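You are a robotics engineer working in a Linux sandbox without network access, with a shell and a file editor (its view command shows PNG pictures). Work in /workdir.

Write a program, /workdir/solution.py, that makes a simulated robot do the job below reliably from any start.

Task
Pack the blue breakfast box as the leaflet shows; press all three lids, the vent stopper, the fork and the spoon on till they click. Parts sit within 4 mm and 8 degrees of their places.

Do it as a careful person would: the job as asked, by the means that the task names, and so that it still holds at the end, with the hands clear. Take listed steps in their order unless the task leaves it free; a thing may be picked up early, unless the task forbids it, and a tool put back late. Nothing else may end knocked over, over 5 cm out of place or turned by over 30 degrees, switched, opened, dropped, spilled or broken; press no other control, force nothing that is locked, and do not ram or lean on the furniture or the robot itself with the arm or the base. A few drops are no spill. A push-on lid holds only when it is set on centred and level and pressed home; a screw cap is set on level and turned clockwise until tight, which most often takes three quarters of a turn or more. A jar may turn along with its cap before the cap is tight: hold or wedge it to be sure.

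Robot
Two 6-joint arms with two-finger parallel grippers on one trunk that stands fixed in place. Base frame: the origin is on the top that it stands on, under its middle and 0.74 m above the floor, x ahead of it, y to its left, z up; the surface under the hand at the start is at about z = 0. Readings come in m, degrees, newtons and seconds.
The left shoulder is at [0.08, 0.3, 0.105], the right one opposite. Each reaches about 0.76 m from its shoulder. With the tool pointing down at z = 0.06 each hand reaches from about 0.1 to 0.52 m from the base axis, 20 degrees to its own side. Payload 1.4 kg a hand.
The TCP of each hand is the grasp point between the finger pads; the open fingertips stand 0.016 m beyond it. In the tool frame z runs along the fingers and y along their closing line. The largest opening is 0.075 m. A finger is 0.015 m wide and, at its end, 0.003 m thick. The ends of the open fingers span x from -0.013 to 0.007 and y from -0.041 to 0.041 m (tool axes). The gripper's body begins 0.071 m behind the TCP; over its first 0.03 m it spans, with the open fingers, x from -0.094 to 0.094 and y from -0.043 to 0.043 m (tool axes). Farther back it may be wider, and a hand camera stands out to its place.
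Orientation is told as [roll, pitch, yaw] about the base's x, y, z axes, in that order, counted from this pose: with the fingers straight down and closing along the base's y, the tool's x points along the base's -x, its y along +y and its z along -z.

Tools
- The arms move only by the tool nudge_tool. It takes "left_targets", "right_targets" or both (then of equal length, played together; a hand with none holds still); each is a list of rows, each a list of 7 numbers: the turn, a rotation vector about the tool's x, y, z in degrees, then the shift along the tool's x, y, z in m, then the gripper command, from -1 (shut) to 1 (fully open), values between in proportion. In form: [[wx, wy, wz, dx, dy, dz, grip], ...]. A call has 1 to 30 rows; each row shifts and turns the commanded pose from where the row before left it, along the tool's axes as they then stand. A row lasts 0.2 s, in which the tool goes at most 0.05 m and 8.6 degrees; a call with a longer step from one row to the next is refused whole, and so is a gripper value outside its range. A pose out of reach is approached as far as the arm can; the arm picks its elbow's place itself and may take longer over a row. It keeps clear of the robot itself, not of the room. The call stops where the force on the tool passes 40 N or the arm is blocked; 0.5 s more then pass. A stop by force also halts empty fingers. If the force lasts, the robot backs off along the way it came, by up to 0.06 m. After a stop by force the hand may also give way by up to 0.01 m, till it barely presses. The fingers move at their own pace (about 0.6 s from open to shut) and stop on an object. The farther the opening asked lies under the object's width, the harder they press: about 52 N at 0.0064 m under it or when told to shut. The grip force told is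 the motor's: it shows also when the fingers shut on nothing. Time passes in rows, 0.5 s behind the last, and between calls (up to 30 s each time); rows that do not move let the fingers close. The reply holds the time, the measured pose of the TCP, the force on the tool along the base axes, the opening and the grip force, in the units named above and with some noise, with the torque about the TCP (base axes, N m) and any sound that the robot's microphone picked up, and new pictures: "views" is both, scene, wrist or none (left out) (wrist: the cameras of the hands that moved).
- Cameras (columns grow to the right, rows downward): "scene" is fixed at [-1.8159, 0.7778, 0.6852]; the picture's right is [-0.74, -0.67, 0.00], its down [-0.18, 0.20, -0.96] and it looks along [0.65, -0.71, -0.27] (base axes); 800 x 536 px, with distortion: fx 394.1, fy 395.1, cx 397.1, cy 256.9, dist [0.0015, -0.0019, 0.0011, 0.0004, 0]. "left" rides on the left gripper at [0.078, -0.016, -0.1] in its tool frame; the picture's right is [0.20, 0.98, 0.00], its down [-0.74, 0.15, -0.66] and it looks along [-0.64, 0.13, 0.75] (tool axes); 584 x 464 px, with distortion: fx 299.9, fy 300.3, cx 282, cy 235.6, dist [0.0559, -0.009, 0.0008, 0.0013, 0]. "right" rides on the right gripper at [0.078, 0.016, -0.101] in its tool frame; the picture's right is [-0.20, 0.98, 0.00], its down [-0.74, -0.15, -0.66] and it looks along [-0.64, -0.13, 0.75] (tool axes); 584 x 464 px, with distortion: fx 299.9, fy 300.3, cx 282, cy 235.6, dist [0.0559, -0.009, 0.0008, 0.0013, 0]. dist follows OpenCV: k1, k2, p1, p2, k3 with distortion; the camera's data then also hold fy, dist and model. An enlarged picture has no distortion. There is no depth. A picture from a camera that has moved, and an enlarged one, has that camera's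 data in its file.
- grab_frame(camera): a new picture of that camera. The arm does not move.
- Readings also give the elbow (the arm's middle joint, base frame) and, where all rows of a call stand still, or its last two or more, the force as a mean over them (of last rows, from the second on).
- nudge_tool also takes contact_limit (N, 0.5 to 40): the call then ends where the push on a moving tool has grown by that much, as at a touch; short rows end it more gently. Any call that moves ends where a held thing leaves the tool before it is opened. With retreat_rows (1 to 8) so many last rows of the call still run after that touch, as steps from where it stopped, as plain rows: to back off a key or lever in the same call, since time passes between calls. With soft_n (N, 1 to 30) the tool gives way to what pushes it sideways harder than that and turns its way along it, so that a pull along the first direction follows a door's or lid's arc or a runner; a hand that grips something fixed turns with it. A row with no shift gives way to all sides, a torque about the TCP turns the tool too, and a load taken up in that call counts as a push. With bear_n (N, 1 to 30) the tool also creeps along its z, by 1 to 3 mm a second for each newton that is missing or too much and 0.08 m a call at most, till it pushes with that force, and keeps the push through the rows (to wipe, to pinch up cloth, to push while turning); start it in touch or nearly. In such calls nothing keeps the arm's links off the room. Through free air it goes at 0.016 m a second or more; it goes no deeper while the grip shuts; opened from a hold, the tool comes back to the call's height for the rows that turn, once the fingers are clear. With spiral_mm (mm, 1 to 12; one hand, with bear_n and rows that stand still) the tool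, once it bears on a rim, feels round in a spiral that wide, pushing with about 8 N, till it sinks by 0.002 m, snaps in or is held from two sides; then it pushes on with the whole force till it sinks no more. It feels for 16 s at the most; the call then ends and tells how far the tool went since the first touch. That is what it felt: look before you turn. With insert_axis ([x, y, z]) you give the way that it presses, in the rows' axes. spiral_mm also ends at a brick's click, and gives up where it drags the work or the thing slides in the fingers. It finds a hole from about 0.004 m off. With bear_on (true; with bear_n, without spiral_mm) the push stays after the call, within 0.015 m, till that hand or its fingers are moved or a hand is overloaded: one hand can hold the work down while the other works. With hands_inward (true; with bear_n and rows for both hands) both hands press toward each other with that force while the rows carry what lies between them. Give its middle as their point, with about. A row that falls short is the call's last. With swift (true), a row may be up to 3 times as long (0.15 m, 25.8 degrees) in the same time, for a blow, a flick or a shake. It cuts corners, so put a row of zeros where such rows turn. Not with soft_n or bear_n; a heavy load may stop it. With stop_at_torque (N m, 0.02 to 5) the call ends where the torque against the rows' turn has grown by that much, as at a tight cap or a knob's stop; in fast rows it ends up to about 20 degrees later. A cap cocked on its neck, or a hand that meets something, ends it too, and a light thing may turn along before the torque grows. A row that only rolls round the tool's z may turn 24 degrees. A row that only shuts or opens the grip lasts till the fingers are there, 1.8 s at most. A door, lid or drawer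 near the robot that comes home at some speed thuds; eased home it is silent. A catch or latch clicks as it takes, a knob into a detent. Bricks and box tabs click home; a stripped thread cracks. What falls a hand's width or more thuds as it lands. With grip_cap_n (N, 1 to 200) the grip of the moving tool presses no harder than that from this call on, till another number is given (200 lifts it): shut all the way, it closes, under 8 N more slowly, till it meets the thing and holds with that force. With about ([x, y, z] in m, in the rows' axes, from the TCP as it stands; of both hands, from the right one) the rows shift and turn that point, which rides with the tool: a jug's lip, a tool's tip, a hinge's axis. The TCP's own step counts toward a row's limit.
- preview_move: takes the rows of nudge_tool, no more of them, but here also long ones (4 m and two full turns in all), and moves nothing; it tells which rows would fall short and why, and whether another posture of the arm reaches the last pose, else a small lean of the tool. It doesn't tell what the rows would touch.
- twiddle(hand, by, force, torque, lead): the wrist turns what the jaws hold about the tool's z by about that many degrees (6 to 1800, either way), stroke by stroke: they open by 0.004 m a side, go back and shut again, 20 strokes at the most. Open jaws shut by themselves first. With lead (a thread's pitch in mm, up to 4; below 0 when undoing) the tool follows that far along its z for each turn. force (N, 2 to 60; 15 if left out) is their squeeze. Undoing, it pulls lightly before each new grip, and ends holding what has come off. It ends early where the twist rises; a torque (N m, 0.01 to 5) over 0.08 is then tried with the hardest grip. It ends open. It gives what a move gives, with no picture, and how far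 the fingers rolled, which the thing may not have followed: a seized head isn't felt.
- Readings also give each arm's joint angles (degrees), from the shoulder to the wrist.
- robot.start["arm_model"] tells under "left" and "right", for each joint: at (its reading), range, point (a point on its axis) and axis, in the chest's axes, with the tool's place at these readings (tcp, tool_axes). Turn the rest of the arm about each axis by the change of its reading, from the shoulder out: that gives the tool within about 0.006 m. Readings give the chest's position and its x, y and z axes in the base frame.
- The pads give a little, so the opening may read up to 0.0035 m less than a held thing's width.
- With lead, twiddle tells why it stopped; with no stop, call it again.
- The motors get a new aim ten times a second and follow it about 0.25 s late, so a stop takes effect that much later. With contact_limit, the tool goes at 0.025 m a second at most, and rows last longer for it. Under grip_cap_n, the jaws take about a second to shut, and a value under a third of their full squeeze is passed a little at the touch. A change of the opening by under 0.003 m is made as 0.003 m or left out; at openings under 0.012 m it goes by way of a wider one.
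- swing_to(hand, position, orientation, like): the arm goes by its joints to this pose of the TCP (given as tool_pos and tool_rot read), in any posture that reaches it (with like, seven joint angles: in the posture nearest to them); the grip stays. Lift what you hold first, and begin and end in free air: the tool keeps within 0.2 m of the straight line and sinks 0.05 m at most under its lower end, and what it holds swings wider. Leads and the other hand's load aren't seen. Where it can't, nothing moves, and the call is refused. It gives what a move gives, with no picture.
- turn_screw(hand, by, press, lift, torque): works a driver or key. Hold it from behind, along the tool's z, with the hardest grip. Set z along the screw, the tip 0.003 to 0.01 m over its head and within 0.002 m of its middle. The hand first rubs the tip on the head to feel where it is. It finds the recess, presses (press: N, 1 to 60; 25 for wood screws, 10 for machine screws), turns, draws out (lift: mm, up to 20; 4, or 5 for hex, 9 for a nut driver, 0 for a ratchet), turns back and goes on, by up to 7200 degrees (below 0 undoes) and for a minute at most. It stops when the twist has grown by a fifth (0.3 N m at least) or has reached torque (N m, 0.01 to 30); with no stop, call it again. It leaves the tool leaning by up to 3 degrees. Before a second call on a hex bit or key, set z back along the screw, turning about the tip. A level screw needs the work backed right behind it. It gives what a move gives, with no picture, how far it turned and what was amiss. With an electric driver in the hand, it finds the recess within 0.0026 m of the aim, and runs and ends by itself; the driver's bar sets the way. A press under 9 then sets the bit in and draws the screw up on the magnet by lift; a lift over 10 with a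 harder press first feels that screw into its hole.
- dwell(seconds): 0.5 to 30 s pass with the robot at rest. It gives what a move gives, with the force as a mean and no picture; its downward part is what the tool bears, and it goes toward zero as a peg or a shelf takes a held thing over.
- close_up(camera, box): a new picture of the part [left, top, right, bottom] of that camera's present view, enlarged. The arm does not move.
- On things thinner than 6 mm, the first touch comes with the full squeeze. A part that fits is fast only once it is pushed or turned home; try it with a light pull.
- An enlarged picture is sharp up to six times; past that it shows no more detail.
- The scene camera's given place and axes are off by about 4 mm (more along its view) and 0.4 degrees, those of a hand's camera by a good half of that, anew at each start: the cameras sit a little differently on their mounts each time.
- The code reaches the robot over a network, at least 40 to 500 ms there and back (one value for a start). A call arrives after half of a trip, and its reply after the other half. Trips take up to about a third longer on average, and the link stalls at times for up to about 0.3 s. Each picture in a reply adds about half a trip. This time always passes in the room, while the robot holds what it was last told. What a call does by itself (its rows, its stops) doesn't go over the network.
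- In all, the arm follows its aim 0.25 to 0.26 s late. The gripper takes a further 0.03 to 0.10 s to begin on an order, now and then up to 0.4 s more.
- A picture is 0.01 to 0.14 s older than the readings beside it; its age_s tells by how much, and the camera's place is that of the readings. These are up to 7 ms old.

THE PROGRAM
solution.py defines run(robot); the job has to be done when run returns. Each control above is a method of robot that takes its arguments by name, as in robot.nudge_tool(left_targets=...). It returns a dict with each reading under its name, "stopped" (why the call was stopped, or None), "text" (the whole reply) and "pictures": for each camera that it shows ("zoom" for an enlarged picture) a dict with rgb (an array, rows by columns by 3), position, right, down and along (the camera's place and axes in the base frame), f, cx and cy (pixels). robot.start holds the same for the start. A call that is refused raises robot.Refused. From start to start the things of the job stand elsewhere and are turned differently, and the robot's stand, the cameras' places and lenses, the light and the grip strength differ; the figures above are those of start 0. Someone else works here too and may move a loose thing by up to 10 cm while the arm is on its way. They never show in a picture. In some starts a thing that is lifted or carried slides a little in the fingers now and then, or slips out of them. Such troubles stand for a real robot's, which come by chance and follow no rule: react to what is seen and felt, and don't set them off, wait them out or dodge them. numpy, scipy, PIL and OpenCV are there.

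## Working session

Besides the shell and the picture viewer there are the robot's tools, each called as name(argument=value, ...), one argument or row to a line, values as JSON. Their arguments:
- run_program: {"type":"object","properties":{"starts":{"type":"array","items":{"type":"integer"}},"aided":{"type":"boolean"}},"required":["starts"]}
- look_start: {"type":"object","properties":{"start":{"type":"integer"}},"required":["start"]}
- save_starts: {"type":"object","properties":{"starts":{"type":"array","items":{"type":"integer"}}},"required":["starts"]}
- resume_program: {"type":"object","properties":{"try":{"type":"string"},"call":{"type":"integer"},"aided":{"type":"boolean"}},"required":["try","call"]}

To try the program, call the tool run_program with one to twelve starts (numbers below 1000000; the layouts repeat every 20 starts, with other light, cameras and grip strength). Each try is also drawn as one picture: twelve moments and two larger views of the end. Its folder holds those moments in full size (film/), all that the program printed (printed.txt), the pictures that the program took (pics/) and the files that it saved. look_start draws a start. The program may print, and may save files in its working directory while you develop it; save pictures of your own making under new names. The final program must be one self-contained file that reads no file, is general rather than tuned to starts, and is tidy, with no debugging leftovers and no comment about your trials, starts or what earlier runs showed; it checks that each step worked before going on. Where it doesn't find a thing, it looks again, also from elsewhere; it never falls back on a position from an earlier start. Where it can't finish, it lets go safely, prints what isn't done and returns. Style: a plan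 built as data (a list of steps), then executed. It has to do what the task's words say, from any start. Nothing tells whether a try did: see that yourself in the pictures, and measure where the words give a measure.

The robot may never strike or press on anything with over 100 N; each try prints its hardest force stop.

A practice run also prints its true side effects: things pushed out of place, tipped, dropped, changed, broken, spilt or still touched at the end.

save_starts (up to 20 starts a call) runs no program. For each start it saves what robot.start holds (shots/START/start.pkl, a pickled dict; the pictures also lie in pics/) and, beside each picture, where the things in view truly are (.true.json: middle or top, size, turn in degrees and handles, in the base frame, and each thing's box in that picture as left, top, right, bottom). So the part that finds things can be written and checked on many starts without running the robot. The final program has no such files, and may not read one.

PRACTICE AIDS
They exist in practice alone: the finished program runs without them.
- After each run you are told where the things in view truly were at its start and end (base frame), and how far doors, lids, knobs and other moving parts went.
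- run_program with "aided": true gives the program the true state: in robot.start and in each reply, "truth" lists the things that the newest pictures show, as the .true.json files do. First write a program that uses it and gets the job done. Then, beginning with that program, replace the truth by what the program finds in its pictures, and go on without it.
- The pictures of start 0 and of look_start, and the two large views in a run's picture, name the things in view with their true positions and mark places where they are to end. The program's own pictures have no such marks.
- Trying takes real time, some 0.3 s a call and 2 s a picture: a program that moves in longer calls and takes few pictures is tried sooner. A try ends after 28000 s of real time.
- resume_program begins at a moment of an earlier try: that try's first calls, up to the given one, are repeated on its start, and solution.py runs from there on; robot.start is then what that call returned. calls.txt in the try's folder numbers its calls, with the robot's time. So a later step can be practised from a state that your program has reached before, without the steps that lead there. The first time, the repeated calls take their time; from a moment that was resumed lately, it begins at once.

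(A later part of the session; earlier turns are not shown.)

```bash
cd /workdir/src; cat h_arm.py
```

```text
# -------------------------------------------------------------------- moving

OPEN, SLACK = 0.075, 0.8
FINGER_SKIN = FINGERS[0].skin(3 * MM)
BODY_SKIN = np.vstack([PALM.skin(15 * MM), BRACKET.skin(15 * MM)])
LINK_SKIN = LINK.skin(30 * MM)
TIPS = shift(z=16 * MM)
CLASPS = [(0, 2), (3, 2), (-3, 1.5), (2, 1.5), (-2, 1), (4, 1), (-4, 0)]
CARRY = np.radians([-18, 100, 84])
MIRROR = {'left': np.ones(6), 'right': np.array([-1, 1, 1, 1, -1, -1])}


def gaps(points, shapes, limit, table=True):
    """For each set of points, its least distance from the table and the shapes, up to a limit."""
    least = np.minimum(points[..., 2] + (not table), limit)
    low, high = points.min((0, 1)) - limit, points.max((0, 1)) + limit
    for shape, T in shapes:
        corners = apply(T, shape.corners)
        if (corners.min(0) < high).all() and (corners.max(0) > low).all():
            local = apply(inverse(T), points)
            near = ((local > shape.low - limit) & (local < shape.high + limit)).all(-1)
            least[near] = np.minimum(least[near], shape.distance(local[near]))
    return least.min(1)


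class Arm:
    """One arm. Poses are true poses of the tool, as the calibrated model gives them."""

    def __init__(self, robot, hand):
        self.robot, self.hand = robot, hand
        self.model = Model(robot.start, hand)
        self.reply = robot.start
        self.aim, self.opening = read_pose(robot.start, hand), OPEN
        self.held, self.in_hand, self.gripped, self.snapped = None, None, 0.0, False
        picture = robot.start['pictures'][hand]
        self.size, self.f = np.array(picture['rgb'].shape[1::-1]), picture['f']

    def reading(self, name):
        return self.reply[f'{self.hand}_{name}']

    @property
    def q(self):
        return self.model.chain.solve(read_pose(self.reply, self.hand))

    @property
    def tool(self):
        return self.model.tool(self.q)

    @cached_property
    def stances(self):
        """Many postures with the hand over the table, and the camera's pose in each."""
        low, high = np.radians([(-100, -60, 45, 120, -70, -110), (70, 50, 150, 200, 70, 110)])
        q = np.random.default_rng(0).uniform(low, high, (300000, 6)) * MIRROR[self.hand]
        q[:, 3] -= q[:, 1] + q[:, 2]
        wrists = self.model.chain.frames(q)[3][:, :3, 3] - self.model.chain.base
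        q = q[(self.margin(q) > 4 * DEG) & (wrists[:, 0] * np.cos(q[:, 0]) + wrists[:, 1] * np.sin(q[:, 0]) > 0.08)]
        tools = self.model.tool(q)
        high = tools[:, 2, 3] > 0.09
        return q[high], tools[high] @ self.model.mount

    def links(self, q):
        """The poses of the pieces that make up the arm from the shoulder to the wrist."""
        shoulder, elbow, end = (self.model.foot @ T for T in self.model.chain.frames(q)[:3])
        return [shoulder @ shift(z=0.15), elbow, elbow @ shift(z=0.14), end @ shift(z=-0.02)]

    def shapes(self, q=None):
        """The shapes of the arm and its load, now or in the posture q."""
        q = self.q if q is None else q
        tool = self.model.tool(q)
        load = [(self.held.kind.shape, tool @ self.in_hand)] if self.held else []
        return hand_shapes(tool, self.reading('width')) + [(BRACKET, tool)] + [(LINK, T) for T in self.links(q)] + load

    def skin(self, q, opening, load=()):
        """Points on the arm, and on its load, for each posture."""
        tool, finger = self.model.tool(q), FINGER_SKIN + np.multiply.outer(opening, [[0, 0.5, 0]])
        hand = [apply(tool, points) for points in (finger, finger * [1, -1, 1], BODY_SKIN, *load)]
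        return np.concatenate(hand + [apply(T, LINK_SKIN) for T in self.links(q)], axis=1)

    def margin(self, q):
        """How far the joints are from their limits, and the elbow from straight."""
        low, high = self.model.chain.limits.T
        straight = q[..., 2] - self.model.chain.crank - 20 * DEG
        return np.nan_to_num(np.minimum(np.minimum(q - low, high - q).min(-1), straight), nan=-1)

    def mind_load(self, slipped):
        """Keeps track of the load. After a slip the fingers get time to settle, and slack fingers are shut."""
        for opening in (self.opening, 0):
            if slipped or self.reading('gripper_force') < SLACK:
                self.opening, slipped = opening, False
                self.reply = self.robot.nudge_tool(**{self.hand + '_targets': [self.row(np.zeros(6))] * 12})
        self.held.pose = self.tool @ self.in_hand
        if self.reading('width') < 0.3 * self.gripped:
            self.held.lost, self.held = True, None
            self.rise(HOVER)
            raise Setback('the hand is empty')

    def row(self, step):
        return [*np.degrees(step[:3]).tolist(), *step[3:].tolist(), 2 * min(self.opening / OPEN, 1) - 1]

    def send(self, path, touching=False, **options):
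        """Leads the tool through read poses; gives why it was stopped, if it was.

        In free air the steps count from where the tool is, which makes up for its sag;
        in touch they count from where it was last aimed.
        """
        rows, last = [], self.aim if touching else read_pose(self.reply, self.hand)
        for T in path:
            whole = twist(inverse(last) @ T)
            count = int(max(norm(whole[:3]) / (8 * DEG), norm(whole[3:]) / 0.045)) + 1
            for i in range(count):
                rows.append(self.row(twist(inverse(untwist(whole * i / count)) @ untwist(whole * (i + 1) / count))))
            last = T
        for i in range(0, len(rows), 30):
            self.reply = self.robot.nudge_tool(**{self.hand + '_targets': rows[i:i + 30]}, **options)
            self.snapped |= any(word in str(self.reply.get('heard')) for word in ('snap', 'click'))
            stopped = self.reply['stopped']
            self.aim = read_pose(self.reply, self.hand) if stopped else last
            slipped = 'left the tool' in str(stopped)
            if self.held:
                self.mind_load(slipped)
            if slipped:
                return self.send(path[np.abs(path - self.aim).sum((1, 2)).argmin():], touching=touching, **options)
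            if stopped:
                return stopped

    def follow(self, joints, **options):
        if (self.margin(joints) < -15 * DEG).any():
            raise Setback('a pose is out of reach')
        return self.send(self.model.chain.forward(joints), **options)

    def grip(self, opening, **options):
        self.opening = opening
        return self.send([self.aim], touching=True, **options)

    def clasp(self, kind, T, width):
        """Shuts the fingers on a part, with the tool at T; tells whether they have stopped on something as wide as it.

        A soft part holds only once it has given way. Met flat, it stops the fingers too soon, so they try again aslant.
        """
        wide = self.opening
        for roll, give in CLASPS if kind.shut else CLASPS[:1]:
            if roll:
                self.grip(wide)
                self.plumb(T @ TIPS @ spin(0, roll * DEG) @ inverse(TIPS), contact_limit=15)
            for _ in range(2):
                self.grip(kind.shut * MM)
            less = width - self.reading('width')
            if less > give * MM:
                break
        return self.reading('gripper_force') > SLACK and -4 * MM < less < min((14 if kind.shut else 6) * MM, 0.7 * width)

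    def height_over(self, T):
        return self.tool[2, 3] - T[2, 3]

    def plumb(self, T, step=5 * MM, **options):
        """Moves the tool onto the vertical through T, and then along it to T."""
        height = self.height_over(T)
        heights = np.linspace(height, 0, int(abs(height) / step) + 2)[1:]
        return self.follow(self.model.joints(np.array([shift(z=z) @ T for z in heights])), **options)

    def above(self, T, height):
        """The pose T lifted by this height, or as far as the joints let it."""
        poses = np.array([shift(z=z) @ T for z in np.arange(height, -5 * MM, -5 * MM).clip(0)])
        return poses[np.argmax(np.r_[self.margin(self.model.joints(poses[:-1])) > 0, True])]

    def rise(self, height, step=12 * MM):
        self.plumb(self.above(self.tool, max(height, 1 * MM)), step)

    def lower(self, T, *pauses):
        """Lowers the tool gently onto T, setting it in line at each pause; gives how far above T it ends.

        Friction can stop the arm too, so a stop counts only if a short push gets no further.
        """
        for pause in [p for p in pauses if p < self.height_over(T) - 1 * MM] + [0]:
            goal = shift(z=pause) @ T
            while self.plumb(goal, contact_limit=15) and self.height_over(goal) > 2 * MM:
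                before = self.height_over(goal)
                self.plumb(shift(z=max(before - 6 * MM, 0)) @ goal)
                if before - self.height_over(goal) < 2.5 * MM or self.height_over(goal) < 2 * MM:
                    break
            if self.height_over(goal) > 3 * MM:
                self.ease()
                break
        return self.height_over(T)

    def press(self):
        """Pushes the load straight down, harder and harder, until it snaps in."""
        q, chain, aim = self.q, self.model.chain, self.aim
        wind_up = chain.wind_up(q, self.in_hand[:3, 3])
        for force in range(10, 71, 5):
            if self.snapped or self.send([chain.forward(q + force * wind_up)] * 2, touching=True):
                break
            note('press', force, twist(inverse(chain.forward(q)) @ chain.forward(self.q)))
            if self.reading('ft_force')[2] > 36:
                break
        self.ease()

    def ease(self):
        """Takes the push off."""
        self.send([read_pose(self.reply, self.hand)] * 2, touching=True)

    def roomiest(self, T, width, shapes):
        """The opening at which the fingers, with the tool at T, are farthest from both a part and the shapes."""
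        plays = np.arange(1.5, 7, 0.5) * MM
        fingers = np.array([FINGER_SKIN + [0, width / 2 + play, 0] for play in plays])
        room = gaps(apply(T, np.concatenate([fingers, fingers * [1, -1, 1]], axis=1)), shapes, 8 * MM, table=False)
        return max(width + 2 * plays[np.minimum(room, plays).argmax()], 12.5 * MM)

    def berth(self, tools):
        """How far the palm is from the nearer shoulder, and from the pole."""
        palm = (inverse(self.model.foot) @ tools)[..., :3, :] @ [-0.023, 0, -0.068, 1]
        aside = norm(np.abs(palm[..., :2]) - np.abs(self.model.chain.base[:2]))
        return np.hypot(aside, (palm[..., 2] - 0.075).clip(0)), norm(palm[..., :2])

    def cramped(self, tools):
        """Whether the robot, which keeps a wide berth of itself, might balk at any of the tool poses."""
        return np.min(self.berth(tools)) < 0.2

    def balks(self, joints):
        """The postures of a way that the robot would stop short of, numbered from its end."""
        poses = self.model.chain.forward(np.vstack([self.q, joints]))
        rows = [self.row(twist(step))[:6] + [1] for step in inverse(poses[:-1]) @ poses[1:]]
        try:
            short = re.search(r'short: row ([\d, ]+)', self.robot.preview_move(**{self.hand + '_targets': rows})['text'])
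        except self.robot.Refused:
            return set()
        note('allows', self.hand, poses[-1, :3, 3] * 1000, short and short.string[:150])
        return {len(rows) - int(row) for row in short[1].split(',')} if short else set()

    def tightness(self, T):
        """A cost if the robot only just lets the tool come down on T, and inf if it doesn't."""
        around = [shift(x * MM, y * MM) @ T for x, y in ((5, 0), (0, 5), (-5, 0), (0, -5))]
        joints = self.model.joints(np.array([self.above(T, HOVER), self.above(T, HOVER / 2), shift(z=-4 * MM) @ T, *around]))
        balks = self.balks(np.vstack([np.linspace(self.q, self.lifted(joints[0], 0.5), 6)[1:], joints]))
        return np.inf if balks & {4, 5, 6} else 4 * bool(balks & {0, 1, 2, 3})

    def lifted(self, q, share):
        """The posture q with the hand drawn up and in."""
        return np.r_[q[0], q[1:4] + share * (CARRY - q[1:4]), q[4:]]

    def outside(self, q, way):
        """The posture q, with the hand moved this way if it is cramped there."""
        tool = self.model.tool(q)
        moved = self.model.joints(shift(*way) @ tool)
        return moved if any(way) and self.cramped(tool) and self.margin(moved) > 0 else q

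    def route(self, goal, shapes):
        """A way through joint space that keeps clear of the shapes and the robot, lifted as far as that takes."""
        load = [apply(self.in_hand, self.held.kind.shape.skin(10 * MM))] if self.held else []
        start, pace, routes = self.q, 0.05 if self.held else 0.09, []
        for way, lift in product([(0, 0, 0), (0.12, 0, 0.02), (0.06, 0, 0.12)], (0, 0.1, 0.2, 0.35, 0.6, 1)):
            first, last = self.outside(start, way), self.outside(goal, way)
            corners = [start, first, self.lifted(first, lift), self.lifted(last, lift), last, goal]
            path = np.vstack([np.linspace(a, b, int(np.abs(b - a).max() / pace) + 2)[1:]
                              for a, b in zip(corners, corners[1:]) if (a != b).any()])
            if any(np.array_equal(path, tried) for _, tried in routes):
                continue
            room = gaps(self.skin(np.vstack([start, path]), max(self.opening, self.reading('width')), load), shapes, 30 * MM)
            steps = np.arange(len(room))
            wanted = np.minimum(np.minimum(room[0] + 4 * MM * steps, room[-1] + 4 * MM * steps[::-1]), 28 * MM)
            spare = (room - wanted).min() + 3 * MM
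            if self.cramped(self.model.tool(path)) and self.balks(path[::-(len(path) // 30 + 1)][::-1]) - {0}:
                spare = min(spare, 0) - 25 * MM
            routes.append((spare, path))
            if spare > 0:
                break
        return max(routes, key=lambda route: route[0])[1]

    def look(self, points=None):
        """A picture, enlarged to the points if there are any."""
        low, high = np.zeros(2), self.size
        if points is not None:
            local = apply(inverse(self.tool @ self.model.mount), points)
            pixels = local[:, :2] / local[:, 2:].clip(1e-3) * self.f + self.size / 2
            half = self.size * np.clip((np.ptp(pixels, axis=0) / self.size).max() / 2 + 0.06, 0.15, 0.5)
            middle = np.clip((pixels.min(0) + pixels.max(0)) / 2, half, self.size - half)
            low, high = middle - half, middle + half
        picture = self.robot.close_up(camera=self.hand, box=np.r_[low, high].astype(int).tolist())['pictures']['zoom']
        return View(self.model, self.q, self.reading('width'), picture)
```

```bash
cd /workdir/src; cat i_holds.py k_plan.py
```

```text
# ---------------------------------------------------------- choosing a hold

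PITCHES = np.radians([0, -10, 10, -20, 20, -30, 30, -40, 40, -45, 45, -50, 50])
ROUND = np.arange(24) * 15 * DEG
HOVER, PLAY, ASIDE = 60 * MM, 3 * MM, 10 * MM
RELAY = 1.5
OUTLINE = np.vstack([PALM.skin(40 * MM), BRACKET.corners[:8]])


@dataclass
class Carry:
    """How an arm takes a part somewhere: the part's pose when gripped, the tool's pose on it, and its pose after.

    Close to the robot, the shutting fingers may first draw the part aside to where it is gripped.
    """
    cost: float
    arm: Arm
    start: np.ndarray
    hold: np.ndarray
    width: float
    seat: np.ndarray
    relay: bool


@cache
def holds(kind, tipped):
    """The poses of the tool on a part, with the width and the cost of each."""
    found = []
    for rest, grips in list(zip(kind.rests, kind.grips.values()))[:None if tipped else 1]:
        for (rank, (tip, line, width)), flip, pitch, roll in product(enumerate(grips), (0, HALF), PITCHES, np.radians(kind.rolls)):
            low_corner = shift(np.clip(pitch / (20 * DEG), -1, 1) * 4 * MM, 0, -16 * MM)
            tips = shift(*np.array(tip) * MM) @ shift(z=-abs(np.sin(roll)) * width * MM / 2) @ spin(2, line * DEG + flip)
            found.append((inverse(rest) @ tips @ DOWN @ spin(0, roll) @ spin(1, pitch) @ low_corner,
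                          (width + 25 * abs(roll)) * MM, 0.1 * (rank > 0) + abs(roll) / (4 * DEG)))
    return [np.array(column) for column in zip(*found)]


def alike(kind, T):
    """The poses that are as good as T."""
    return T @ spin(2, np.arange(0, WHOLE - 0.01, kind.period) if kind.period else ROUND)


def reach_cost(arm, tools, rise):
    """The cost of coming down on each tool pose from rise above; inf where the joints can't."""
    cost = np.full(tools.shape[:-2], np.inf)
    steep = (tools[..., 2, 2] < -0.57) & (np.abs(tools[..., 2, 1]) < 0.45)
    tools = tools[steep]
    low, high, hover = (arm.margin(arm.model.joints(shift(z=z) @ tools)) for z in (0, rise, HOVER))
    margin, (shoulder, pole) = np.minimum(low, high), arm.berth(tools)
    awkward = ((np.arccos(np.clip(-tools[:, 2, 2], -1, 1)) / (25 * DEG)) ** 2 + 0.6 * ramp(tools[:, 2, 0], 0, -0.5)
               + 2 * ramp(margin, 12 * DEG, 0) ** 2 + (hover < 3 * DEG)
               + 3 * ramp(shoulder, 0.18, 0.135) ** 2 + 2 * ramp(pole, 0.16, 0.13))
    cost[steep] = np.where((margin > 3 * DEG) & (shoulder > 0.12), awkward, np.inf)
    return cost


def strain(arm, tools, openings, rise, shapes):
    """The cost of reaching each tool pose, and of the little room that the hand has there."""
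    flat, openings = tools.reshape(-1, 4, 4), np.broadcast_to(openings, tools.shape[:-2]).ravel()
    _, first, back = np.unique(flat.reshape(-1, 16).round(4) + 0.0, axis=0, return_index=True, return_inverse=True)
    cost = reach_cost(arm, flat[first], rise)
    able = np.flatnonzero(np.isfinite(cost))
    for some in np.array_split(able, len(able) // 40 + 1) if len(able) else ():
        skin = arm.skin(arm.model.joints(flat[first[some]]), openings[first[some]])
        on_the_way = np.hstack([skin[:, 2 * len(FINGER_SKIN):] + z * MM * UP for z in (15, 35)])
        room = np.minimum(gaps(skin, shapes, 8 * MM), gaps(on_the_way, shapes, 12 * MM) - 4 * MM)
        cost[some] += np.where(room > 0, 3 * ramp(room, 4 * MM, 0) ** 2 + 0.4 * ramp(room, 8 * MM, 4 * MM), np.inf)
    return cost[back].reshape(tools.shape[:-2])


@dataclass
class Site:
    """A place of a part, given by its alike poses, and the cost of each hold there: by arm, pose and hold."""
    ways: np.ndarray
    costs: np.ndarray

    @cached_property
    def asked(self):
        """The holds about which the robot has been asked."""
        return np.zeros(self.costs.shape, bool)

    @property
    def least(self):
        return self.costs.min(1)


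class Planner:
    """Finds the best next carry of a part: to one of its goals, or else to a spot on the way there.

    A spot serves to change the arm or the hold, or to stand up a part that lies on its side.
    """

    def __init__(self, world, arms, thing, goals, rise):
        self.world, self.arms, self.thing = world, arms, thing
        self.tipped = thing.kind.rest_of(thing.pose) > 0
        self.holds, self.widths, self.ranks = holds(thing.kind, self.tipped)
        self.holder = next((arm for arm in arms if arm.held), None)
        if self.holder:
            self.holds = np.vstack([self.holds, [inverse(self.holder.in_hand)]])
            self.widths, self.ranks = np.r_[self.widths, self.holder.gripped], np.r_[self.ranks, 0]
        self.start = self.in_hand() if self.holder else self.at_rest()
        self.goal = self.site(goals, (-0.75 if thing.kind.shut else 0.5) * MM, rise, world.shapes(thing))
        upward = (goals[:, None] @ self.holds)[..., 2, :3]
        self.goal.costs += np.where(upward[..., 0] < -0.55, np.inf, 3 * ramp(upward[..., 2], -0.82, -0.7))

    def site(self, ways, play, rise, shapes, extra=0.0):
        tools = ways[:, None] @ self.holds
        extra = extra + self.ranks + 4 * (headroom(self.world.clutter * CLUTTER, apply(tools, OUTLINE)) < 0)
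        return Site(ways, np.array([strain(arm, tools, self.widths + 2 * play, rise, shapes) + extra for arm in self.arms]))

    def in_hand(self):
        costs = np.full((len(self.arms), 1, len(self.holds)), np.inf)
        costs[self.arms.index(self.holder), 0, -1] = 0
        return Site(self.thing.pose[None], costs)

    def at_rest(self):
        thing, world = self.thing, self.world
        ways, boxed = alike(thing.kind, thing.pose), world.over_box(thing.middle, 0)
        cramped = not boxed and self.arms[0].cramped(shift(*thing.middle) @ DOWN)
        asides = np.repeat([0, ASIDE, -ASIDE] if cramped and thing.kind.stable else [0], len(ways))
        ways = np.resize(ways, (len(asides), 4, 4)) @ np.array([shift(y=aside) for aside in asides])
        asides = np.abs(asides[:, None])
        site = self.site(ways, asides + (MM if boxed else PLAY), HOVER if boxed else HOVER / 2, world.shapes(), asides / ASIDE)
        jaws = np.array([(x, y, z) for x in (-5 * MM, 5 * MM) for y in np.linspace(-0.5, 0.5, 25) for z in (0, 15 * MM)])
        jaws = apply(site.ways[:, None] @ self.holds, jaws * np.array([(1, width, 1) for width in self.widths])[:, None])
        caught = gaps(np.concatenate(jaws), world.screens(thing, thing.parent), 1 * MM, table=False) < 0
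        site.costs[:, caught.reshape(jaws.shape[:2])] = np.inf
        return site

    def avoid(self, carry):
        """Makes picks like that of a failed carry cost more."""
        apart = inverse(carry.start @ carry.hold) @ self.start.ways[:, None] @ self.holds
        angles = np.arccos(np.clip((np.trace(apart, axis1=2, axis2=3) - 2) / 2, -1, 1))
        self.start.costs[self.arms.index(carry.arm)] += 2.5 * ramp(angles, 90 * DEG, 0) * (norm(apart[..., :3, 3]) < 0.05)

    def spread(self, first, spots):
        """The cost of getting to each spot, by way of others, from a site; both are given by the costs of their holds."""
        held = first
        for _ in range(1 + 2 * self.tipped):
            there = (spots + held).min((1, 2)) + RELAY
            held = np.minimum(first, (spots + there[:, None, None]).min(0))
        return there

    def detour(self, T):
        """The cost of how far a spot lies out of the way."""
        start, goal, spot = self.thing.pose[:2, 3], self.goal.ways[0, :2, 3], T[..., :2, 3]
        return norm(spot - start) + norm(spot - goal) - norm(goal - start)

    def spots(self):
        """The most promising sites for setting the part down."""
        thing, kind, relief = self.thing, self.thing.kind, self.world.relief(self.thing)
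        poses, rough = [], []
        for rest in range(len(kind.rests) if self.tipped and not kind.period else 1):
            free = self.world.spots(thing, kind.rests[rest])
            free = free[np.argsort(norm(free[:, :2, 3] - self.goal.ways[0, :2, 3]))[:600 + 1200 * self.tipped]]
            poses.append(free[np.random.default_rng(0).permutation(len(free))[:150]])
            tools = np.array([alike(kind, T)[::1 if kind.period else 2] for T in poses[-1]])[:, :, None] @ self.holds
            tools[tools[..., 2, 2] < 0] *= (headroom(relief, apply(tools[tools[..., 2, 2] < 0], OUTLINE)) > 2 * MM)[:, None, None]
            extra = self.ranks + self.detour(poses[-1])[:, None]
            rough.append(np.stack([reach_cost(arm, tools, HOVER).min(1) + extra for arm in self.arms], axis=1))
        through = sum(self.spread(end.least, np.vstack(rough)) for end in (self.start, self.goal))
        chosen = [some[i] for some, costs in zip(poses, np.split(through, np.cumsum([len(p) for p in poses])))
                  for i in np.argsort(costs)[:6] if np.isfinite(costs[i])]
        return [self.site(alike(kind, T), PLAY, HOVER, self.world.shapes(thing), self.detour(T)) for T in chosen]

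    def choose(self, tightness, direct=True):
        """The best carry whose two ends the robot allows, if there is one."""
        ends, spots = [self.goal] * direct, None
        while True:
            handy = (self.start.least + self.goal.least).min() < self.start.least.min() + self.goal.least.min() + 2 * RELAY
            if spots is None and not (direct and handy) and not self.thing.parent and self.thing.kind.stable:
                spots = self.spots()
                ends += spots
            if not ends:
                return None
            onward = np.r_[[0] * direct, self.spread(self.goal.least, np.array([s.least for s in spots])) if spots else []]
            totals = np.array([self.start.least + end.least + cost for end, cost in zip(ends, onward)])
            if not np.isfinite(totals.min()):
                return None
            end, arm, hold = np.unravel_index(totals.argmin(), totals.shape)
            poses = []
            for site in (self.start, ends[end]):
                way = site.costs[arm, :, hold].argmin()
                if not (site is self.start and self.holder or site.asked[arm, way, hold]):
                    tools = site.ways[:, None] @ self.holds
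                    same = (np.abs(tools - tools[way, hold]) < [0.1, 0.1, 0.1, 6 * MM]).all((2, 3))
                    site.costs[arm][same & ~site.asked[arm]] += tightness(self.arms[arm], tools[way, hold])
                    site.asked[arm] |= same
                    break
                poses.append(site.ways[way])
            else:
                return Carry(totals.min(), self.arms[arm], poses[0], self.holds[hold], self.widths[hold], poses[1], ends[end] is not self.goal)


# ---------------------------------------------------------------------- plan

@dataclass
class Step:
    """Seats a part in another; the seat is x, y, z in mm and a turn in degrees.

    clear, meet: how far above its seat it is clear of everything, and first meets what takes it, in mm.
    play: how far aside it may be seen afterwards, in mm.
    loose: whether it can be shifted about afterwards.
    """
    part: str
    into: str
    seat: tuple
    clear: float
    meet: float
    play: float
    loose: bool = False
    clicks: bool = False

    @property
    def pose(self):
        return shift(*np.array(self.seat[:3]) * MM) @ spin(2, self.seat[3] * DEG)


THINGS = [
    ('leaflet', 'leaflet', 'white'), ('one board', 'board', 'grey'), ('other board', 'board', 'grey'),
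    ('box', 'box', 'blue'), ('box lid', 'box lid', 'pale'),
    ('long divider', 'long divider', 'pale'), ('short divider', 'short divider', 'pale'),
    ('first sandwich', 'sandwich', 'toast'), ('second sandwich', 'sandwich', 'toast'),
    ('red pot', 'pot', 'red'), ('red pot lid', 'pot lid', 'red'),
    ('green pot', 'pot', 'green'), ('green pot lid', 'pot lid', 'green'),
    ('stopper', 'stopper', 'orange'), ('fork', 'fork', 'orange'), ('spoon', 'spoon', 'orange'),
]

FILLING = [
    Step('long divider', 'box', (20.1, 0, 4, 0), 52, 50, 3.5),
    Step('short divider', 'box', (57.5, 0, 4, 90), 52, 50, 3.5),
    Step('red pot', 'box', (58, -30.5, 4, 0), 52, 0, 2.9, loose=True),
    Step('green pot', 'box', (58, 30.5, 4, 0), 52, 0, 2.9, loose=True),
    Step('red pot lid', 'red pot', (0, 0, 28, 0), 25, 8, 2.3, loose=True, clicks=True),
    Step('green pot lid', 'green pot', (0, 0, 28, 0), 25, 8, 2.3, loose=True, clicks=True),
    Step('first sandwich', 'box', (-37.5, -27, 5, 0), 51, 0, 2.5, loose=True),
    Step('second sandwich', 'box', (-37.5, 27, 5, 0), 51, 0, 2.5, loose=True),
]
# A step whose part is already in only checks it, and shifts it back if need be.
LAST_LOOK = [replace(step, play=3) for step in FILLING[4:7]]
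CLOSING = [
    Step('box lid', 'box', (0, 0, 48.3, 0), 15, 9, 5, clicks=True),
    Step('stopper', 'box lid', (74, 0, 6, 0), 25, 5, 5, clicks=True),
    Step('fork', 'box lid', (0, -43, 15, 0), 20, 7, 5, clicks=True),
    Step('spoon', 'box lid', (0, 43, 15, 0), 20, 7, 5, clicks=True),
]
PLAN = FILLING + LAST_LOOK + CLOSING


def run(robot):
    packer, left = Packer(robot), list(PLAN)
    try:
        packer.survey()
        while left:
            packer.do(left[0])
            left.pop(0)
    except DeadEnd as reason:
        parts = [step.part for step in left if step is left[0] or not packer.world[step.part].parent]
        print(f'Stopped, as {reason}. Not done:', ', '.join(dict.fromkeys(parts)))
    packer.finish()
```

```bash
cd /workdir/src; sed -n 1,240p j_skills.py
```

```text
# -------------------------------------------------------------------- skills

SURVEY = np.radians([(8, 16, 83, 79, -33, 97), (7, -33, 125, 79, -36, 90), (-30, -24, 127, 75, -36, 87),
                     (-86, -48, 129, 73, -40, 91), (-25, -45, 127, 69, 36, -98), (-14, 6, 80, 79, 39, -93),
                     (22, -6, 87, 80, 36, -85), (108, -47, 128, 66, 36, -100)])
PARK = np.radians([65, -3, 85, 84, 0, 0])
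FIRM = np.r_[np.array([0.5, 3, 0.5]) * DEG, np.array([2, 0.7, 1.5]) * MM]


def note(*words):
    pass


def corners(shape, T):
    return apply(T, block(*zip(shape.low, shape.high)))


def stray(shape, T, seat):
    """How far a part at T is off its seat: the most that any of its corners is aside, and its height."""
    turned = inverse(seat) @ T
    off = corners(shape, turned) - corners(shape, np.eye(4)) if shape.radius > 0.035 else turned[None, :3, 3]
    return norm(off[:, :2]).max(), off[:, 2].mean()


class Packer:

    def __init__(self, robot):
        self.arms = [Arm(robot, hand) for hand in MIRROR]
        self.world = World(THINGS)

    def other(self, arm):
        return self.arms[arm is self.arms[0]]

    def obstacles(self, arm):
        return self.world.shapes(arm.held) + self.other(arm).shapes()

    def travel(self, arm, q, alone=True):
        """Moves an arm to a posture, as a rule after parking the other one."""
        if arm.margin(q) < -10 * DEG:
            raise Setback('a pose is out of reach')
        if alone:
            self.park(self.other(arm))
        if np.abs(q - arm.q).max() > 1 * DEG:
            stopped = arm.follow(arm.route(q, self.obstacles(arm)))
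            if stopped:
                arm.rise(HOVER / 2)
                raise Setback(stopped)
        if alone and norm(arm.tool[:3, 3] - arm.model.tool(q)[:3, 3]) > 25 * MM:
            raise Setback('the arm fell short')

    def park(self, arm):
        if np.abs(PARK * MIRROR[arm.hand] - arm.q).max() > 5 * DEG:
            self.travel(arm, PARK * MIRROR[arm.hand], alone=False)

    def survey(self):
        sets = []
        for arm in self.arms:
            sets.append([])
            for q in SURVEY * MIRROR[arm.hand]:
                arm.follow(np.linspace(arm.q, q, int(np.abs(q - arm.q).max() / 0.1) + 2)[1:])
                sets[-1].append(arm.look())
        calibrate(sets)
        self.world.fixtures = [(POLE, self.arms[0].model.foot)] + [
            (FOOT, arm.model.foot @ shift(*arm.model.chain.base[:2])) for arm in self.arms]
        self.world.survey(sum(sets, []))

    def vantages(self, arm, point, slant, distance, avoid=(), demerit=None):
        """Up to three postures from which the arm's camera sees the point at about this slant and distance, best first."""
        q, cameras = arm.stances
        away = cameras[:, :3, 3] - point
        local = -np.einsum('nji,nj->ni', cameras[:, :3, :3], away)
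        aside = norm((local[:, :2] / local[:, 2:].clip(1e-3) - [0, -0.42]) / [0.3, 0.17])
        cost = (aside ** 4 + ((np.arccos(unit(away)[:, 2]) - slant) / (12 * DEG)) ** 2
                + (3 * np.log(norm(away) / distance)) ** 2 + 0.5 * np.abs(q - arm.q).max(1))
        other = self.other(arm).shapes() + list(avoid)
        cost += 12 * ramp(cdist(cameras[:, :3, 3], [apply(T, shape.middle)[0] for shape, T in other]).min(1), 0.28, 0.15)
        best = np.argsort(cost)[:200 if demerit else 60]
        room = np.minimum(gaps(arm.skin(q[best], OPEN), self.world.shapes(), 0.05) + 0.03,
                          gaps(arm.skin(q[best], OPEN), other, 0.08, table=False))
        found = []
        for _, i in sorted((cost[i] + 40 * (0.08 - gap) + (demerit(cameras[i, :3, 3]) if demerit else 0), i)
                           for i, gap in zip(best, room) if gap > 0.05):
            if len(found) < 3 and all(norm(away[i] - away[j]) > 0.1 for j in found):
                found.append(i)
        return list(q[found])

    def guess(self, thing, slack=3.0):
        tilted = thing.kind.tilts(thing.pose).min() > 2 * DEG and not thing.parent
        return Guess(thing.kind.shape, self.world.tint(thing, thing.pose), thing.pose, doubt(4 if tilted else 0.3, slack, slack, 1))

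    def accept(self, thing, guess):
        """Takes a measured pose over if the fit was good; gives its match, or else 0."""
        note('sight', thing.name, twist(shift(*-thing.middle) @ guess.pose @ inverse(thing.pose) @ shift(*thing.middle)), guess)
        good = merit(guess) > 0.3 and (guess.match > 0.55 or guess.shape.radius < 0.1)
        if good and thing.kind.shape.radius > 0.1:
            self.world.move(thing, guess.pose)
        elif good:
            thing.pose = guess.pose
        return good * guess.match

    def sight(self, thing, views, slacks=(3, 10)):
        """Measures a thing near where it should be, farther out if it fits badly there; gives 0 if it is not there."""
        guesses = []
        for slack in slacks:
            if not guesses or guesses[-1].match < 0.92:
                guesses.append(self.guess(thing, slack))
                fit(views, guesses[-1:], self.world.screens(thing), min(slack + 2, thing.kind.reach) * MM)
        return self.accept(thing, max(guesses, key=lambda guess: merit(guess) + 0.03 * (guess is guesses[0])))

    def examine(self, thing):
        """Looks at a part closely from several sides, to tell how it lies; tells whether it is there."""
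        arm = min((arm for arm in self.arms if not arm.held), key=lambda arm: norm(arm.model.chain.base - thing.middle))
        arm.opening, views, screens = OPEN, [], self.world.screens(thing)

        def demerit(eye):
            hidden = any(shape.hides(apply(inverse(T), eye)[0], apply(inverse(T), thing.middle), 5 * MM)[0] for shape, T in screens)
            return 10 * hidden + sum(8 * (unit(eye - thing.middle) @ unit(v.eye - thing.middle)) ** 6 for v in views)

        for _ in range(3):
            for q in self.vantages(arm, thing.middle, 45 * DEG, 0.22, demerit=demerit)[:1]:
                self.travel(arm, q)
                views.append(arm.look(corners(thing.kind.shape, thing.pose)))
        guess = self.world.orient(thing, views)
        if merit(guess) > 0.35:
            thing.pose, thing.doubtful = self.world.way_round(thing, guess.pose, views), False
        return not thing.doubtful

    def find(self, thing):
        """Looks for a thing that is not where it was, from more and more places."""
        note('find', thing.name)
        views, refuted = [], []
        last = np.r_[(0.3, 0) if thing.pose is None else thing.middle[:2], 0.02]
        arms = sorted((arm for arm in self.arms if not arm.held), key=lambda arm: norm(arm.model.chain.base - last))
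        rounds = [(arms[0], last)] + [(arm, None) for arm in arms] + [
            (arm, np.array([x, y * MIRROR[arm.hand][0], 0.02])) for arm in arms for x, y in product((0.15, 0.4), (0.05, 0.45))]
        for arm, point in rounds:
            arm.opening = OPEN
            for q in SURVEY * MIRROR[arm.hand] if point is None else self.vantages(arm, point, 20 * DEG, 0.3):
                self.travel(arm, q)
                views.append(arm.look())
                before = [(t, t.pose) for t in self.world.family(thing)]
                while len(views) > 1 and self.world.search([thing], views, refuted):
                    note('found', thing.pose[:3, 3] * 1000, lean_of(thing.pose) / DEG)
                    thing.doubtful = len(before) == 1 and bool(thing.kind.grips[UPRIGHT])
                    if not thing.doubtful or self.examine(thing):
                        thing.lost = False
                        return
                    refuted.append(thing.middle)
                    thing.pose = before[0][1]
        raise DeadEnd(f'the {thing.name} is not to be seen')

    def tightness(self, arm, T):
        """Asks the robot about a tool pose that is close to its own body."""
        if not arm.cramped(T):
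            return 0
        self.park(self.other(arm))
        return arm.tightness(T)

    def plan(self, thing, goals, rise, failed, direct=True):
        planner = Planner(self.world, self.arms, thing, goals, rise)
        for carry in failed:
            planner.avoid(carry)
        carry = planner.choose(self.tightness, direct)
        note('carry', thing.name, carry and (carry.arm.hand, round(float(carry.cost), 1), 'relay' * carry.relay, *(int(np.arccos(-(T @ carry.hold)[2, 2]) / DEG + 0.5) for T in (carry.start, carry.seat))))
        return carry

    def pick(self, carry, thing):
        """Closes in on a part, sighting it on the way, and grips it."""
        arm, box = carry.arm, self.world['box']
        marks = [thing.parent.base] if thing.parent else [thing]
        if not thing.parent and self.world.over_box(thing.middle) and not self.world['box lid'].parent:
            marks.insert(0, box)
        aside, tool = carry.start[:3, 3] - thing.pose[:3, 3], carry.start @ carry.hold
        arm.opening, thing.pose = OPEN, shift(*-aside) @ carry.start
        top = max(apply(t.pose, t.kind.shape.corners)[:, 2].max() for t in [thing] + marks)
        clear = top - (tool @ TIPS)[2, 3] + 10 * MM
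        self.travel(arm, arm.model.joints(arm.above(tool, max(HOVER * ramp(tool[2, 0], -0.8, -0.4), clear + 15 * MM))))
        for low in (False, True):
            view = arm.look()
            for mark in marks:
                if not self.sight(mark, [view]):
                    arm.rise(HOVER * low)
                    mark.lost = True
                    raise Setback(f'the {mark.name} is not where it was')
            tool = shift(*aside) @ thing.pose @ carry.hold
            arm.opening = arm.roomiest(tool, carry.width + 2 * norm(aside), self.world.shapes(thing))
            if not low:
                arm.plumb(shift(z=clear) @ tool, 8 * MM, grip_cap_n=thing.kind.squeeze)
        left = arm.lower(tool, clear - 6 * MM)
        note('down', left * 1000, twist(inverse(tool) @ arm.tool), aside * 1000)
        if left > 4 * MM:
            arm.rise(HOVER)
            raise Setback(f'the fingers did not get round the {thing.name}')
        if not arm.clasp(thing.kind, tool, carry.width):
            arm.grip(max(arm.reading('width') + 5 * MM, carry.width + 2 * PLAY))
            arm.rise(HOVER)
            thing.lost, thing.parent = True, None
            raise Setback(f'the {thing.name} is not in the hand')
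        self.world.take(thing)
        arm.held, arm.in_hand, arm.gripped = thing, inverse(carry.hold), carry.width
        arm.in_hand[[0, 2], 3] = (inverse(arm.tool) @ thing.pose)[[0, 2], 3]

    def let_go(self, arm, rise):
        thing, arm.held = arm.held, None
        thing.pose = arm.tool @ arm.in_hand
        arm.grip(arm.roomiest(arm.tool, arm.gripped, self.world.shapes(thing)))
        arm.rise(rise)

    def post_watcher(self, arm, T):
        """Puts the other hand's camera where it sees the held part from a new side, with the tool at T."""
        watcher, shape = self.other(arm), arm.held.kind.shape
        points = apply(T @ arm.in_hand, shape.points[::1 + len(shape.points) // 60])
        middle, hand = points.mean(0), hand_shapes(T, arm.gripped) + [(BRACKET, T)]
        own = unit((T @ arm.model.mount)[:3, 3] - middle)

        def demerit(eye):
            hidden = np.any([part.hides(apply(inverse(at), eye)[0], apply(inverse(at), points), 3 * MM * (part is PALM)) for part, at in hand], axis=0)
            return 8 * hidden.mean() + 4 * (unit(eye - middle) @ own).clip(0) ** 4

        for q in self.vantages(watcher, middle, (40 if shape is BOX_LID else 55) * DEG, 0.38, arm.shapes(arm.model.joints(T)), demerit)[:1]:
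            watcher.opening = OPEN
            self.travel(watcher, q, alone=False)
            return watcher

    def watch(self, watcher, mark, *others):
        """The watcher's view, set right by a mark whose pose is known; None if the mark does not show."""
        holder = self.other(watcher)
        view = watcher.look(np.vstack([corners(t.kind.shape, t.pose) for t in (mark, *others)]))
        view.load = [(shape, T) for shape, T in holder.shapes() if shape is not holder.held.kind.shape]
        fits = []
        for aside in (0, 8 * MM, -8 * MM):
            if all(guess.match < 0.85 for guess, _ in fits):
                guess, moved = self.guess(mark, 0.1), copy(view)
                guess.doubt /= 5
                moved.place(view.camera @ shift(y=aside))
                fit([moved], [guess], self.world.screens(mark), (8 if aside else 15) * MM, [moved])
                fits.append((guess, moved))
        guess, moved = max(fits, key=lambda pair: merit(pair[0]))
```

```bash
cd /workdir/src; sed -n 241,460p j_skills.py
```

```text
        note('watcher', mark.name, twist(shift(*-mark.middle) @ moved.camera @ inverse(view.camera) @ shift(*mark.middle)), *[g for g, _ in fits])
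        return moved if guess.match > 0.55 and merit(guess) > 0.4 else None

    def peek(self, arm, base, watcher):
        """Draws the held part away for a moment; gives the pose of what it hid, as seen from the watcher."""
        q = arm.q
        self.travel(arm, arm.lifted(q, 0.7), alone=False)
        view = watcher and self.watch(watcher, base)
        base.lost = not view
        if base.lost:
            raise Setback(f'the {base.name} is not where it was')
        self.travel(arm, q, alone=False)
        return inverse(view.camera) @ base.pose

    def measure_held(self, arm, views, others, free):
        """Fits the held part, along with other guesses; a part that is not free is taken to be in the hand as it was."""
        thing, tool = arm.held, views[0].tool
        screens = [(shape, T) for shape, T in self.world.screens(thing) if all(shape is not g.shape for g in others)]
        shape = sandwich(round(arm.reading('width') / MM + 0.5)) if thing.kind.shape is SANDWICH else thing.kind.shape
        held = Guess(shape, self.world.tint(thing, thing.pose), tool @ arm.in_hand, FIRM if free else FIRM / 5, tool)
        fit(views, others + [held], screens, (5 if free else 3) * MM, views[1:])
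        note('held', thing.name, twist(inverse(tool) @ held.pose @ inverse(arm.in_hand)), held)
        if free and held.match < 0.85:
            sway = thing.kind.sway * DEG
            unsure = np.r_[0.7 * DEG, sway, 0.7 * DEG, 6 * MM, 0.7 * MM, 6 * MM]
            slides = [Guess(held.shape, held.colour, tool @ shift(z=z * MM) @ spin(1, angle) @ arm.in_hand, unsure, tool)
                      for z, angle in product((3, 10), (-sway, 0, sway))]
            for slid in slides:
                fit(views, [slid], screens + [(g.shape, g.pose) for g in others], 6 * MM)
            held = max([held] + slides, key=lambda guess: merit(guess) + 0.1 * (guess is held))
            note('slid?', twist(inverse(tool) @ held.pose @ inverse(arm.in_hand)), held)
        if merit(held) > 0.35:
            thing.pose, arm.in_hand = held.pose, inverse(tool) @ held.pose

    def line_up(self, arm, parent, watcher, hidden, free):
        """Measures the held part and what it goes to, with both cameras; tells whether that is still there.

        hidden is the pose from peek, if the part hides what it goes to.
        """
        thing, base, views = arm.held, parent.base, [arm.look()]
        if hidden is None:
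            self.sight(base, views)
            views += filter(None, [watcher and self.watch(watcher, base, thing)])
            fixed = self.guess(base)
            self.measure_held(arm, views, [fixed], free)
            base.lost = not self.accept(base, fixed)
        else:
            self.measure_held(arm, views, [], free)
            views += filter(None, [self.watch(watcher, thing)])
            if len(views) > 1:
                self.measure_held(arm, views, [], False)
                self.world.move(base, views[1].camera @ hidden)
        if free and parent is not base and not base.lost:
            self.sight(parent, views, [1])
            note('onto', ('truth', parent, parent.pose, self.world['box']))
        note('at', ('truth', thing, thing.pose, self.world['box']))
        return not base.lost

    def put(self, carry, step):
        """Brings the held part over its seat, lowers it, presses it home if it clicks, and lets go; tells whether it went in."""
        arm, thing, parent = carry.arm, carry.arm.held, self.world[step.into]
        clear, meet, seat = step.clear * MM, step.meet * MM, inverse(parent.pose) @ carry.seat

        def above(height=0):
            return shift(z=height) @ parent.pose @ seat @ inverse(arm.in_hand)

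        def look(free):
            if not self.line_up(arm, parent, watcher, hidden, free):
                arm.rise(clear + 30 * MM - arm.height_over(above()))
                raise Setback(f'the {parent.base.name} is not where it was')

        self.travel(arm, arm.model.joints(above(clear + 15 * MM)))
        watcher = self.post_watcher(arm, above(meet))
        arm.grip(arm.opening)
        arm.snapped = False
        for _ in range(3):
            hidden = self.peek(arm, parent, watcher) if thing.kind.shape is BOX_LID else None
            look(True)
            arm.lower(above(meet + 9 * MM), clear - meet - 6 * MM)
            look(meet > 0)
            arm.lower(above(), meet + 6 * MM, meet + 3 * MM)
            self.line_up(arm, parent, watcher, hidden, False)
            parent.base.lost = False
            aside, high = stray(thing.kind.shape, thing.pose, parent.pose @ seat)
            note('down', aside * 1000, high * 1000, arm.height_over(above()) * 1000)
            if step.clicks and not arm.snapped and aside < 2.5 * MM and high < meet + 2.5 * MM:
                arm.press()
                note('pressed', arm.snapped, twist(inverse(above()) @ arm.tool))
            if arm.snapped if step.clicks else aside < 4 * MM and high < 3.5 * MM:
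                self.let_go(arm, clear + 10 * MM)
                thing.join(parent, step.pose)
                return True
            arm.rise(clear + 15 * MM - high)
        return False

    def set_down(self, carry):
        arm, thing = carry.arm, carry.arm.held
        self.travel(arm, arm.model.joints(arm.above(carry.seat @ inverse(arm.in_hand), HOVER * 0.75)))
        arm.lower(carry.seat @ inverse(arm.in_hand), 5 * MM)
        self.let_go(arm, HOVER)
        thing.pose, thing.doubtful = carry.seat, lean_of(carry.start) > 30 * DEG

    def inspect(self, thing):
        """Looks down on a part that was put in, until it matches well; gives the seat nearest to it."""
        base, sightings = thing.base, []
        arm = min(self.arms, key=lambda arm: norm(arm.model.chain.base - thing.middle) + norm(arm.tool[:3, 3] - thing.middle) / 4)
        self.park(self.other(arm))
        arm.opening = OPEN
        for q in self.vantages(arm, thing.middle, 5 * DEG, 0.23):
            self.travel(arm, q)
            views = [arm.look()]
            if not self.sight(base, views):
                continue
            if base is thing:
                return thing.pose
            seat = min(alike(thing.kind, base.pose @ thing.seat), key=lambda T: norm(rotvec(inverse(T) @ thing.pose)))
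            thing.pose = shift(*(thing.pose - seat)[:2, 3]) @ seat
            if match := self.sight(thing, views):
                note('seated', twist(inverse(seat) @ thing.pose), ('truth', thing, thing.pose, self.world['box']))
                sightings.append((match, inverse(base.pose) @ thing.pose, inverse(base.pose) @ seat))
                if match > 0.85:
                    break
        if not sightings:
            thing.lost, thing.parent = True, None
            raise Setback(f'the {thing.name} is not in its place')
        thing.pose, seat = base.pose @ max(sightings, key=lambda sighting: sighting[0])[1:]
        return seat

    def adjust(self, thing, seat, failed):
        """Takes a part that is a little off its seat and shifts it there; tells whether there was room for that."""
        carry = self.plan(thing, alike(thing.kind, seat), HOVER, failed)
        if not carry:
            return False
        arm, parent = carry.arm, thing.parent
        offset = inverse(thing.pose) @ seat
        offset = shift(*offset[:2, 3]) @ spin(2, yaw_of(offset) * bool(thing.kind.period))
        offset = inverse(carry.start) @ thing.pose @ offset @ inverse(thing.pose) @ carry.start
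        self.pick(carry, thing)
        goal = thing.pose @ offset @ inverse(arm.in_hand)
        arm.rise(4 * MM)
        arm.lower(goal, 2.5 * MM)
        self.let_go(arm, HOVER)
        thing.parent = parent
        return True

    def in_place(self, step, failed):
        """Whether a part that was put in is where it belongs; if not, it is shifted there."""
        thing = self.world[step.part]
        seat = self.inspect(thing)
        off = twist(inverse(seat) @ thing.pose)
        aside, askew = norm(off[3:5]), abs(off[2]) * bool(thing.kind.period)
        if aside < step.play * MM and askew < 4 * DEG:
            return True
        if not step.loose:
            thing.parent = None
        elif not self.adjust(thing, seat, failed):
            if aside < 4 * MM and askew < 8 * DEG:
                return True
            raise DeadEnd(f'there is no room to shift the {thing.name}')
        return False

    def do(self, step):
        """Carries out a step, trying again after setbacks."""
        thing, parent = self.world[step.part], self.world[step.into]
        failed, refused, stuck = [], False, False
        for _ in range(16):
            carry = None
            try:
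                for other in self.world.things.values():
                    if other.lost:
                        self.find(other)
                held = any(arm.held for arm in self.arms)
                goals, rise = alike(thing.kind, parent.pose @ step.pose), (step.clear + 15) * MM
                aside, high = min(stray(thing.kind.shape, thing.pose, goal) for goal in goals)
                if step.loose and not step.clicks and not held and aside < 10 * MM and abs(high) < 3 * MM:
                    thing.join(parent, step.pose)
                if thing.parent:
                    if self.in_place(step, failed):
                        return
                    continue
                if thing.doubtful and not held and not self.examine(thing):
                    thing.lost = True
                    continue
                carry = refused and held and self.plan(thing, goals, rise, failed, False) or self.plan(thing, goals, rise, failed)
                if not carry and (held or stuck):
                    raise DeadEnd(f'no hand can take the {thing.name} to its place')
                if not carry:
                    thing.lost = stuck = True
                    continue
                if not held:
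                    self.pick(carry, thing)
                    if thing.kind.shut:
                        carry.arm.rise(14 * MM, 0.7 * MM)
                    carry.arm.rise(HOVER - 14 * MM * bool(thing.kind.shut))
                if carry.relay:
                    self.set_down(carry)
                    thing.doubtful |= refused
                refused = not carry.relay and not self.put(carry, step)
            except Setback as setback:
                note('setback', setback)
                if carry and not thing.lost and not carry.arm.held:
                    failed.append(carry)
        raise DeadEnd(f'the {thing.name} does not go into its place')

    def finish(self):
        """Lays down what a hand still holds, and takes the hands away."""
        for arm in sorted(self.arms, key=lambda arm: not arm.held):
            try:
                if arm.held:
                    carry = self.plan(arm.held, arm.held.pose[None], HOVER, [], False)
                    if carry:
                        self.set_down(carry)
                    else:
                        arm.lower(shift(z=-arm.height_over(np.eye(4))) @ arm.tool)
                        self.let_go(arm, HOVER)
                self.park(arm)
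            except Setback as setback:
                print(f'The {arm.hand} arm could not be put away: {setback}.')
```

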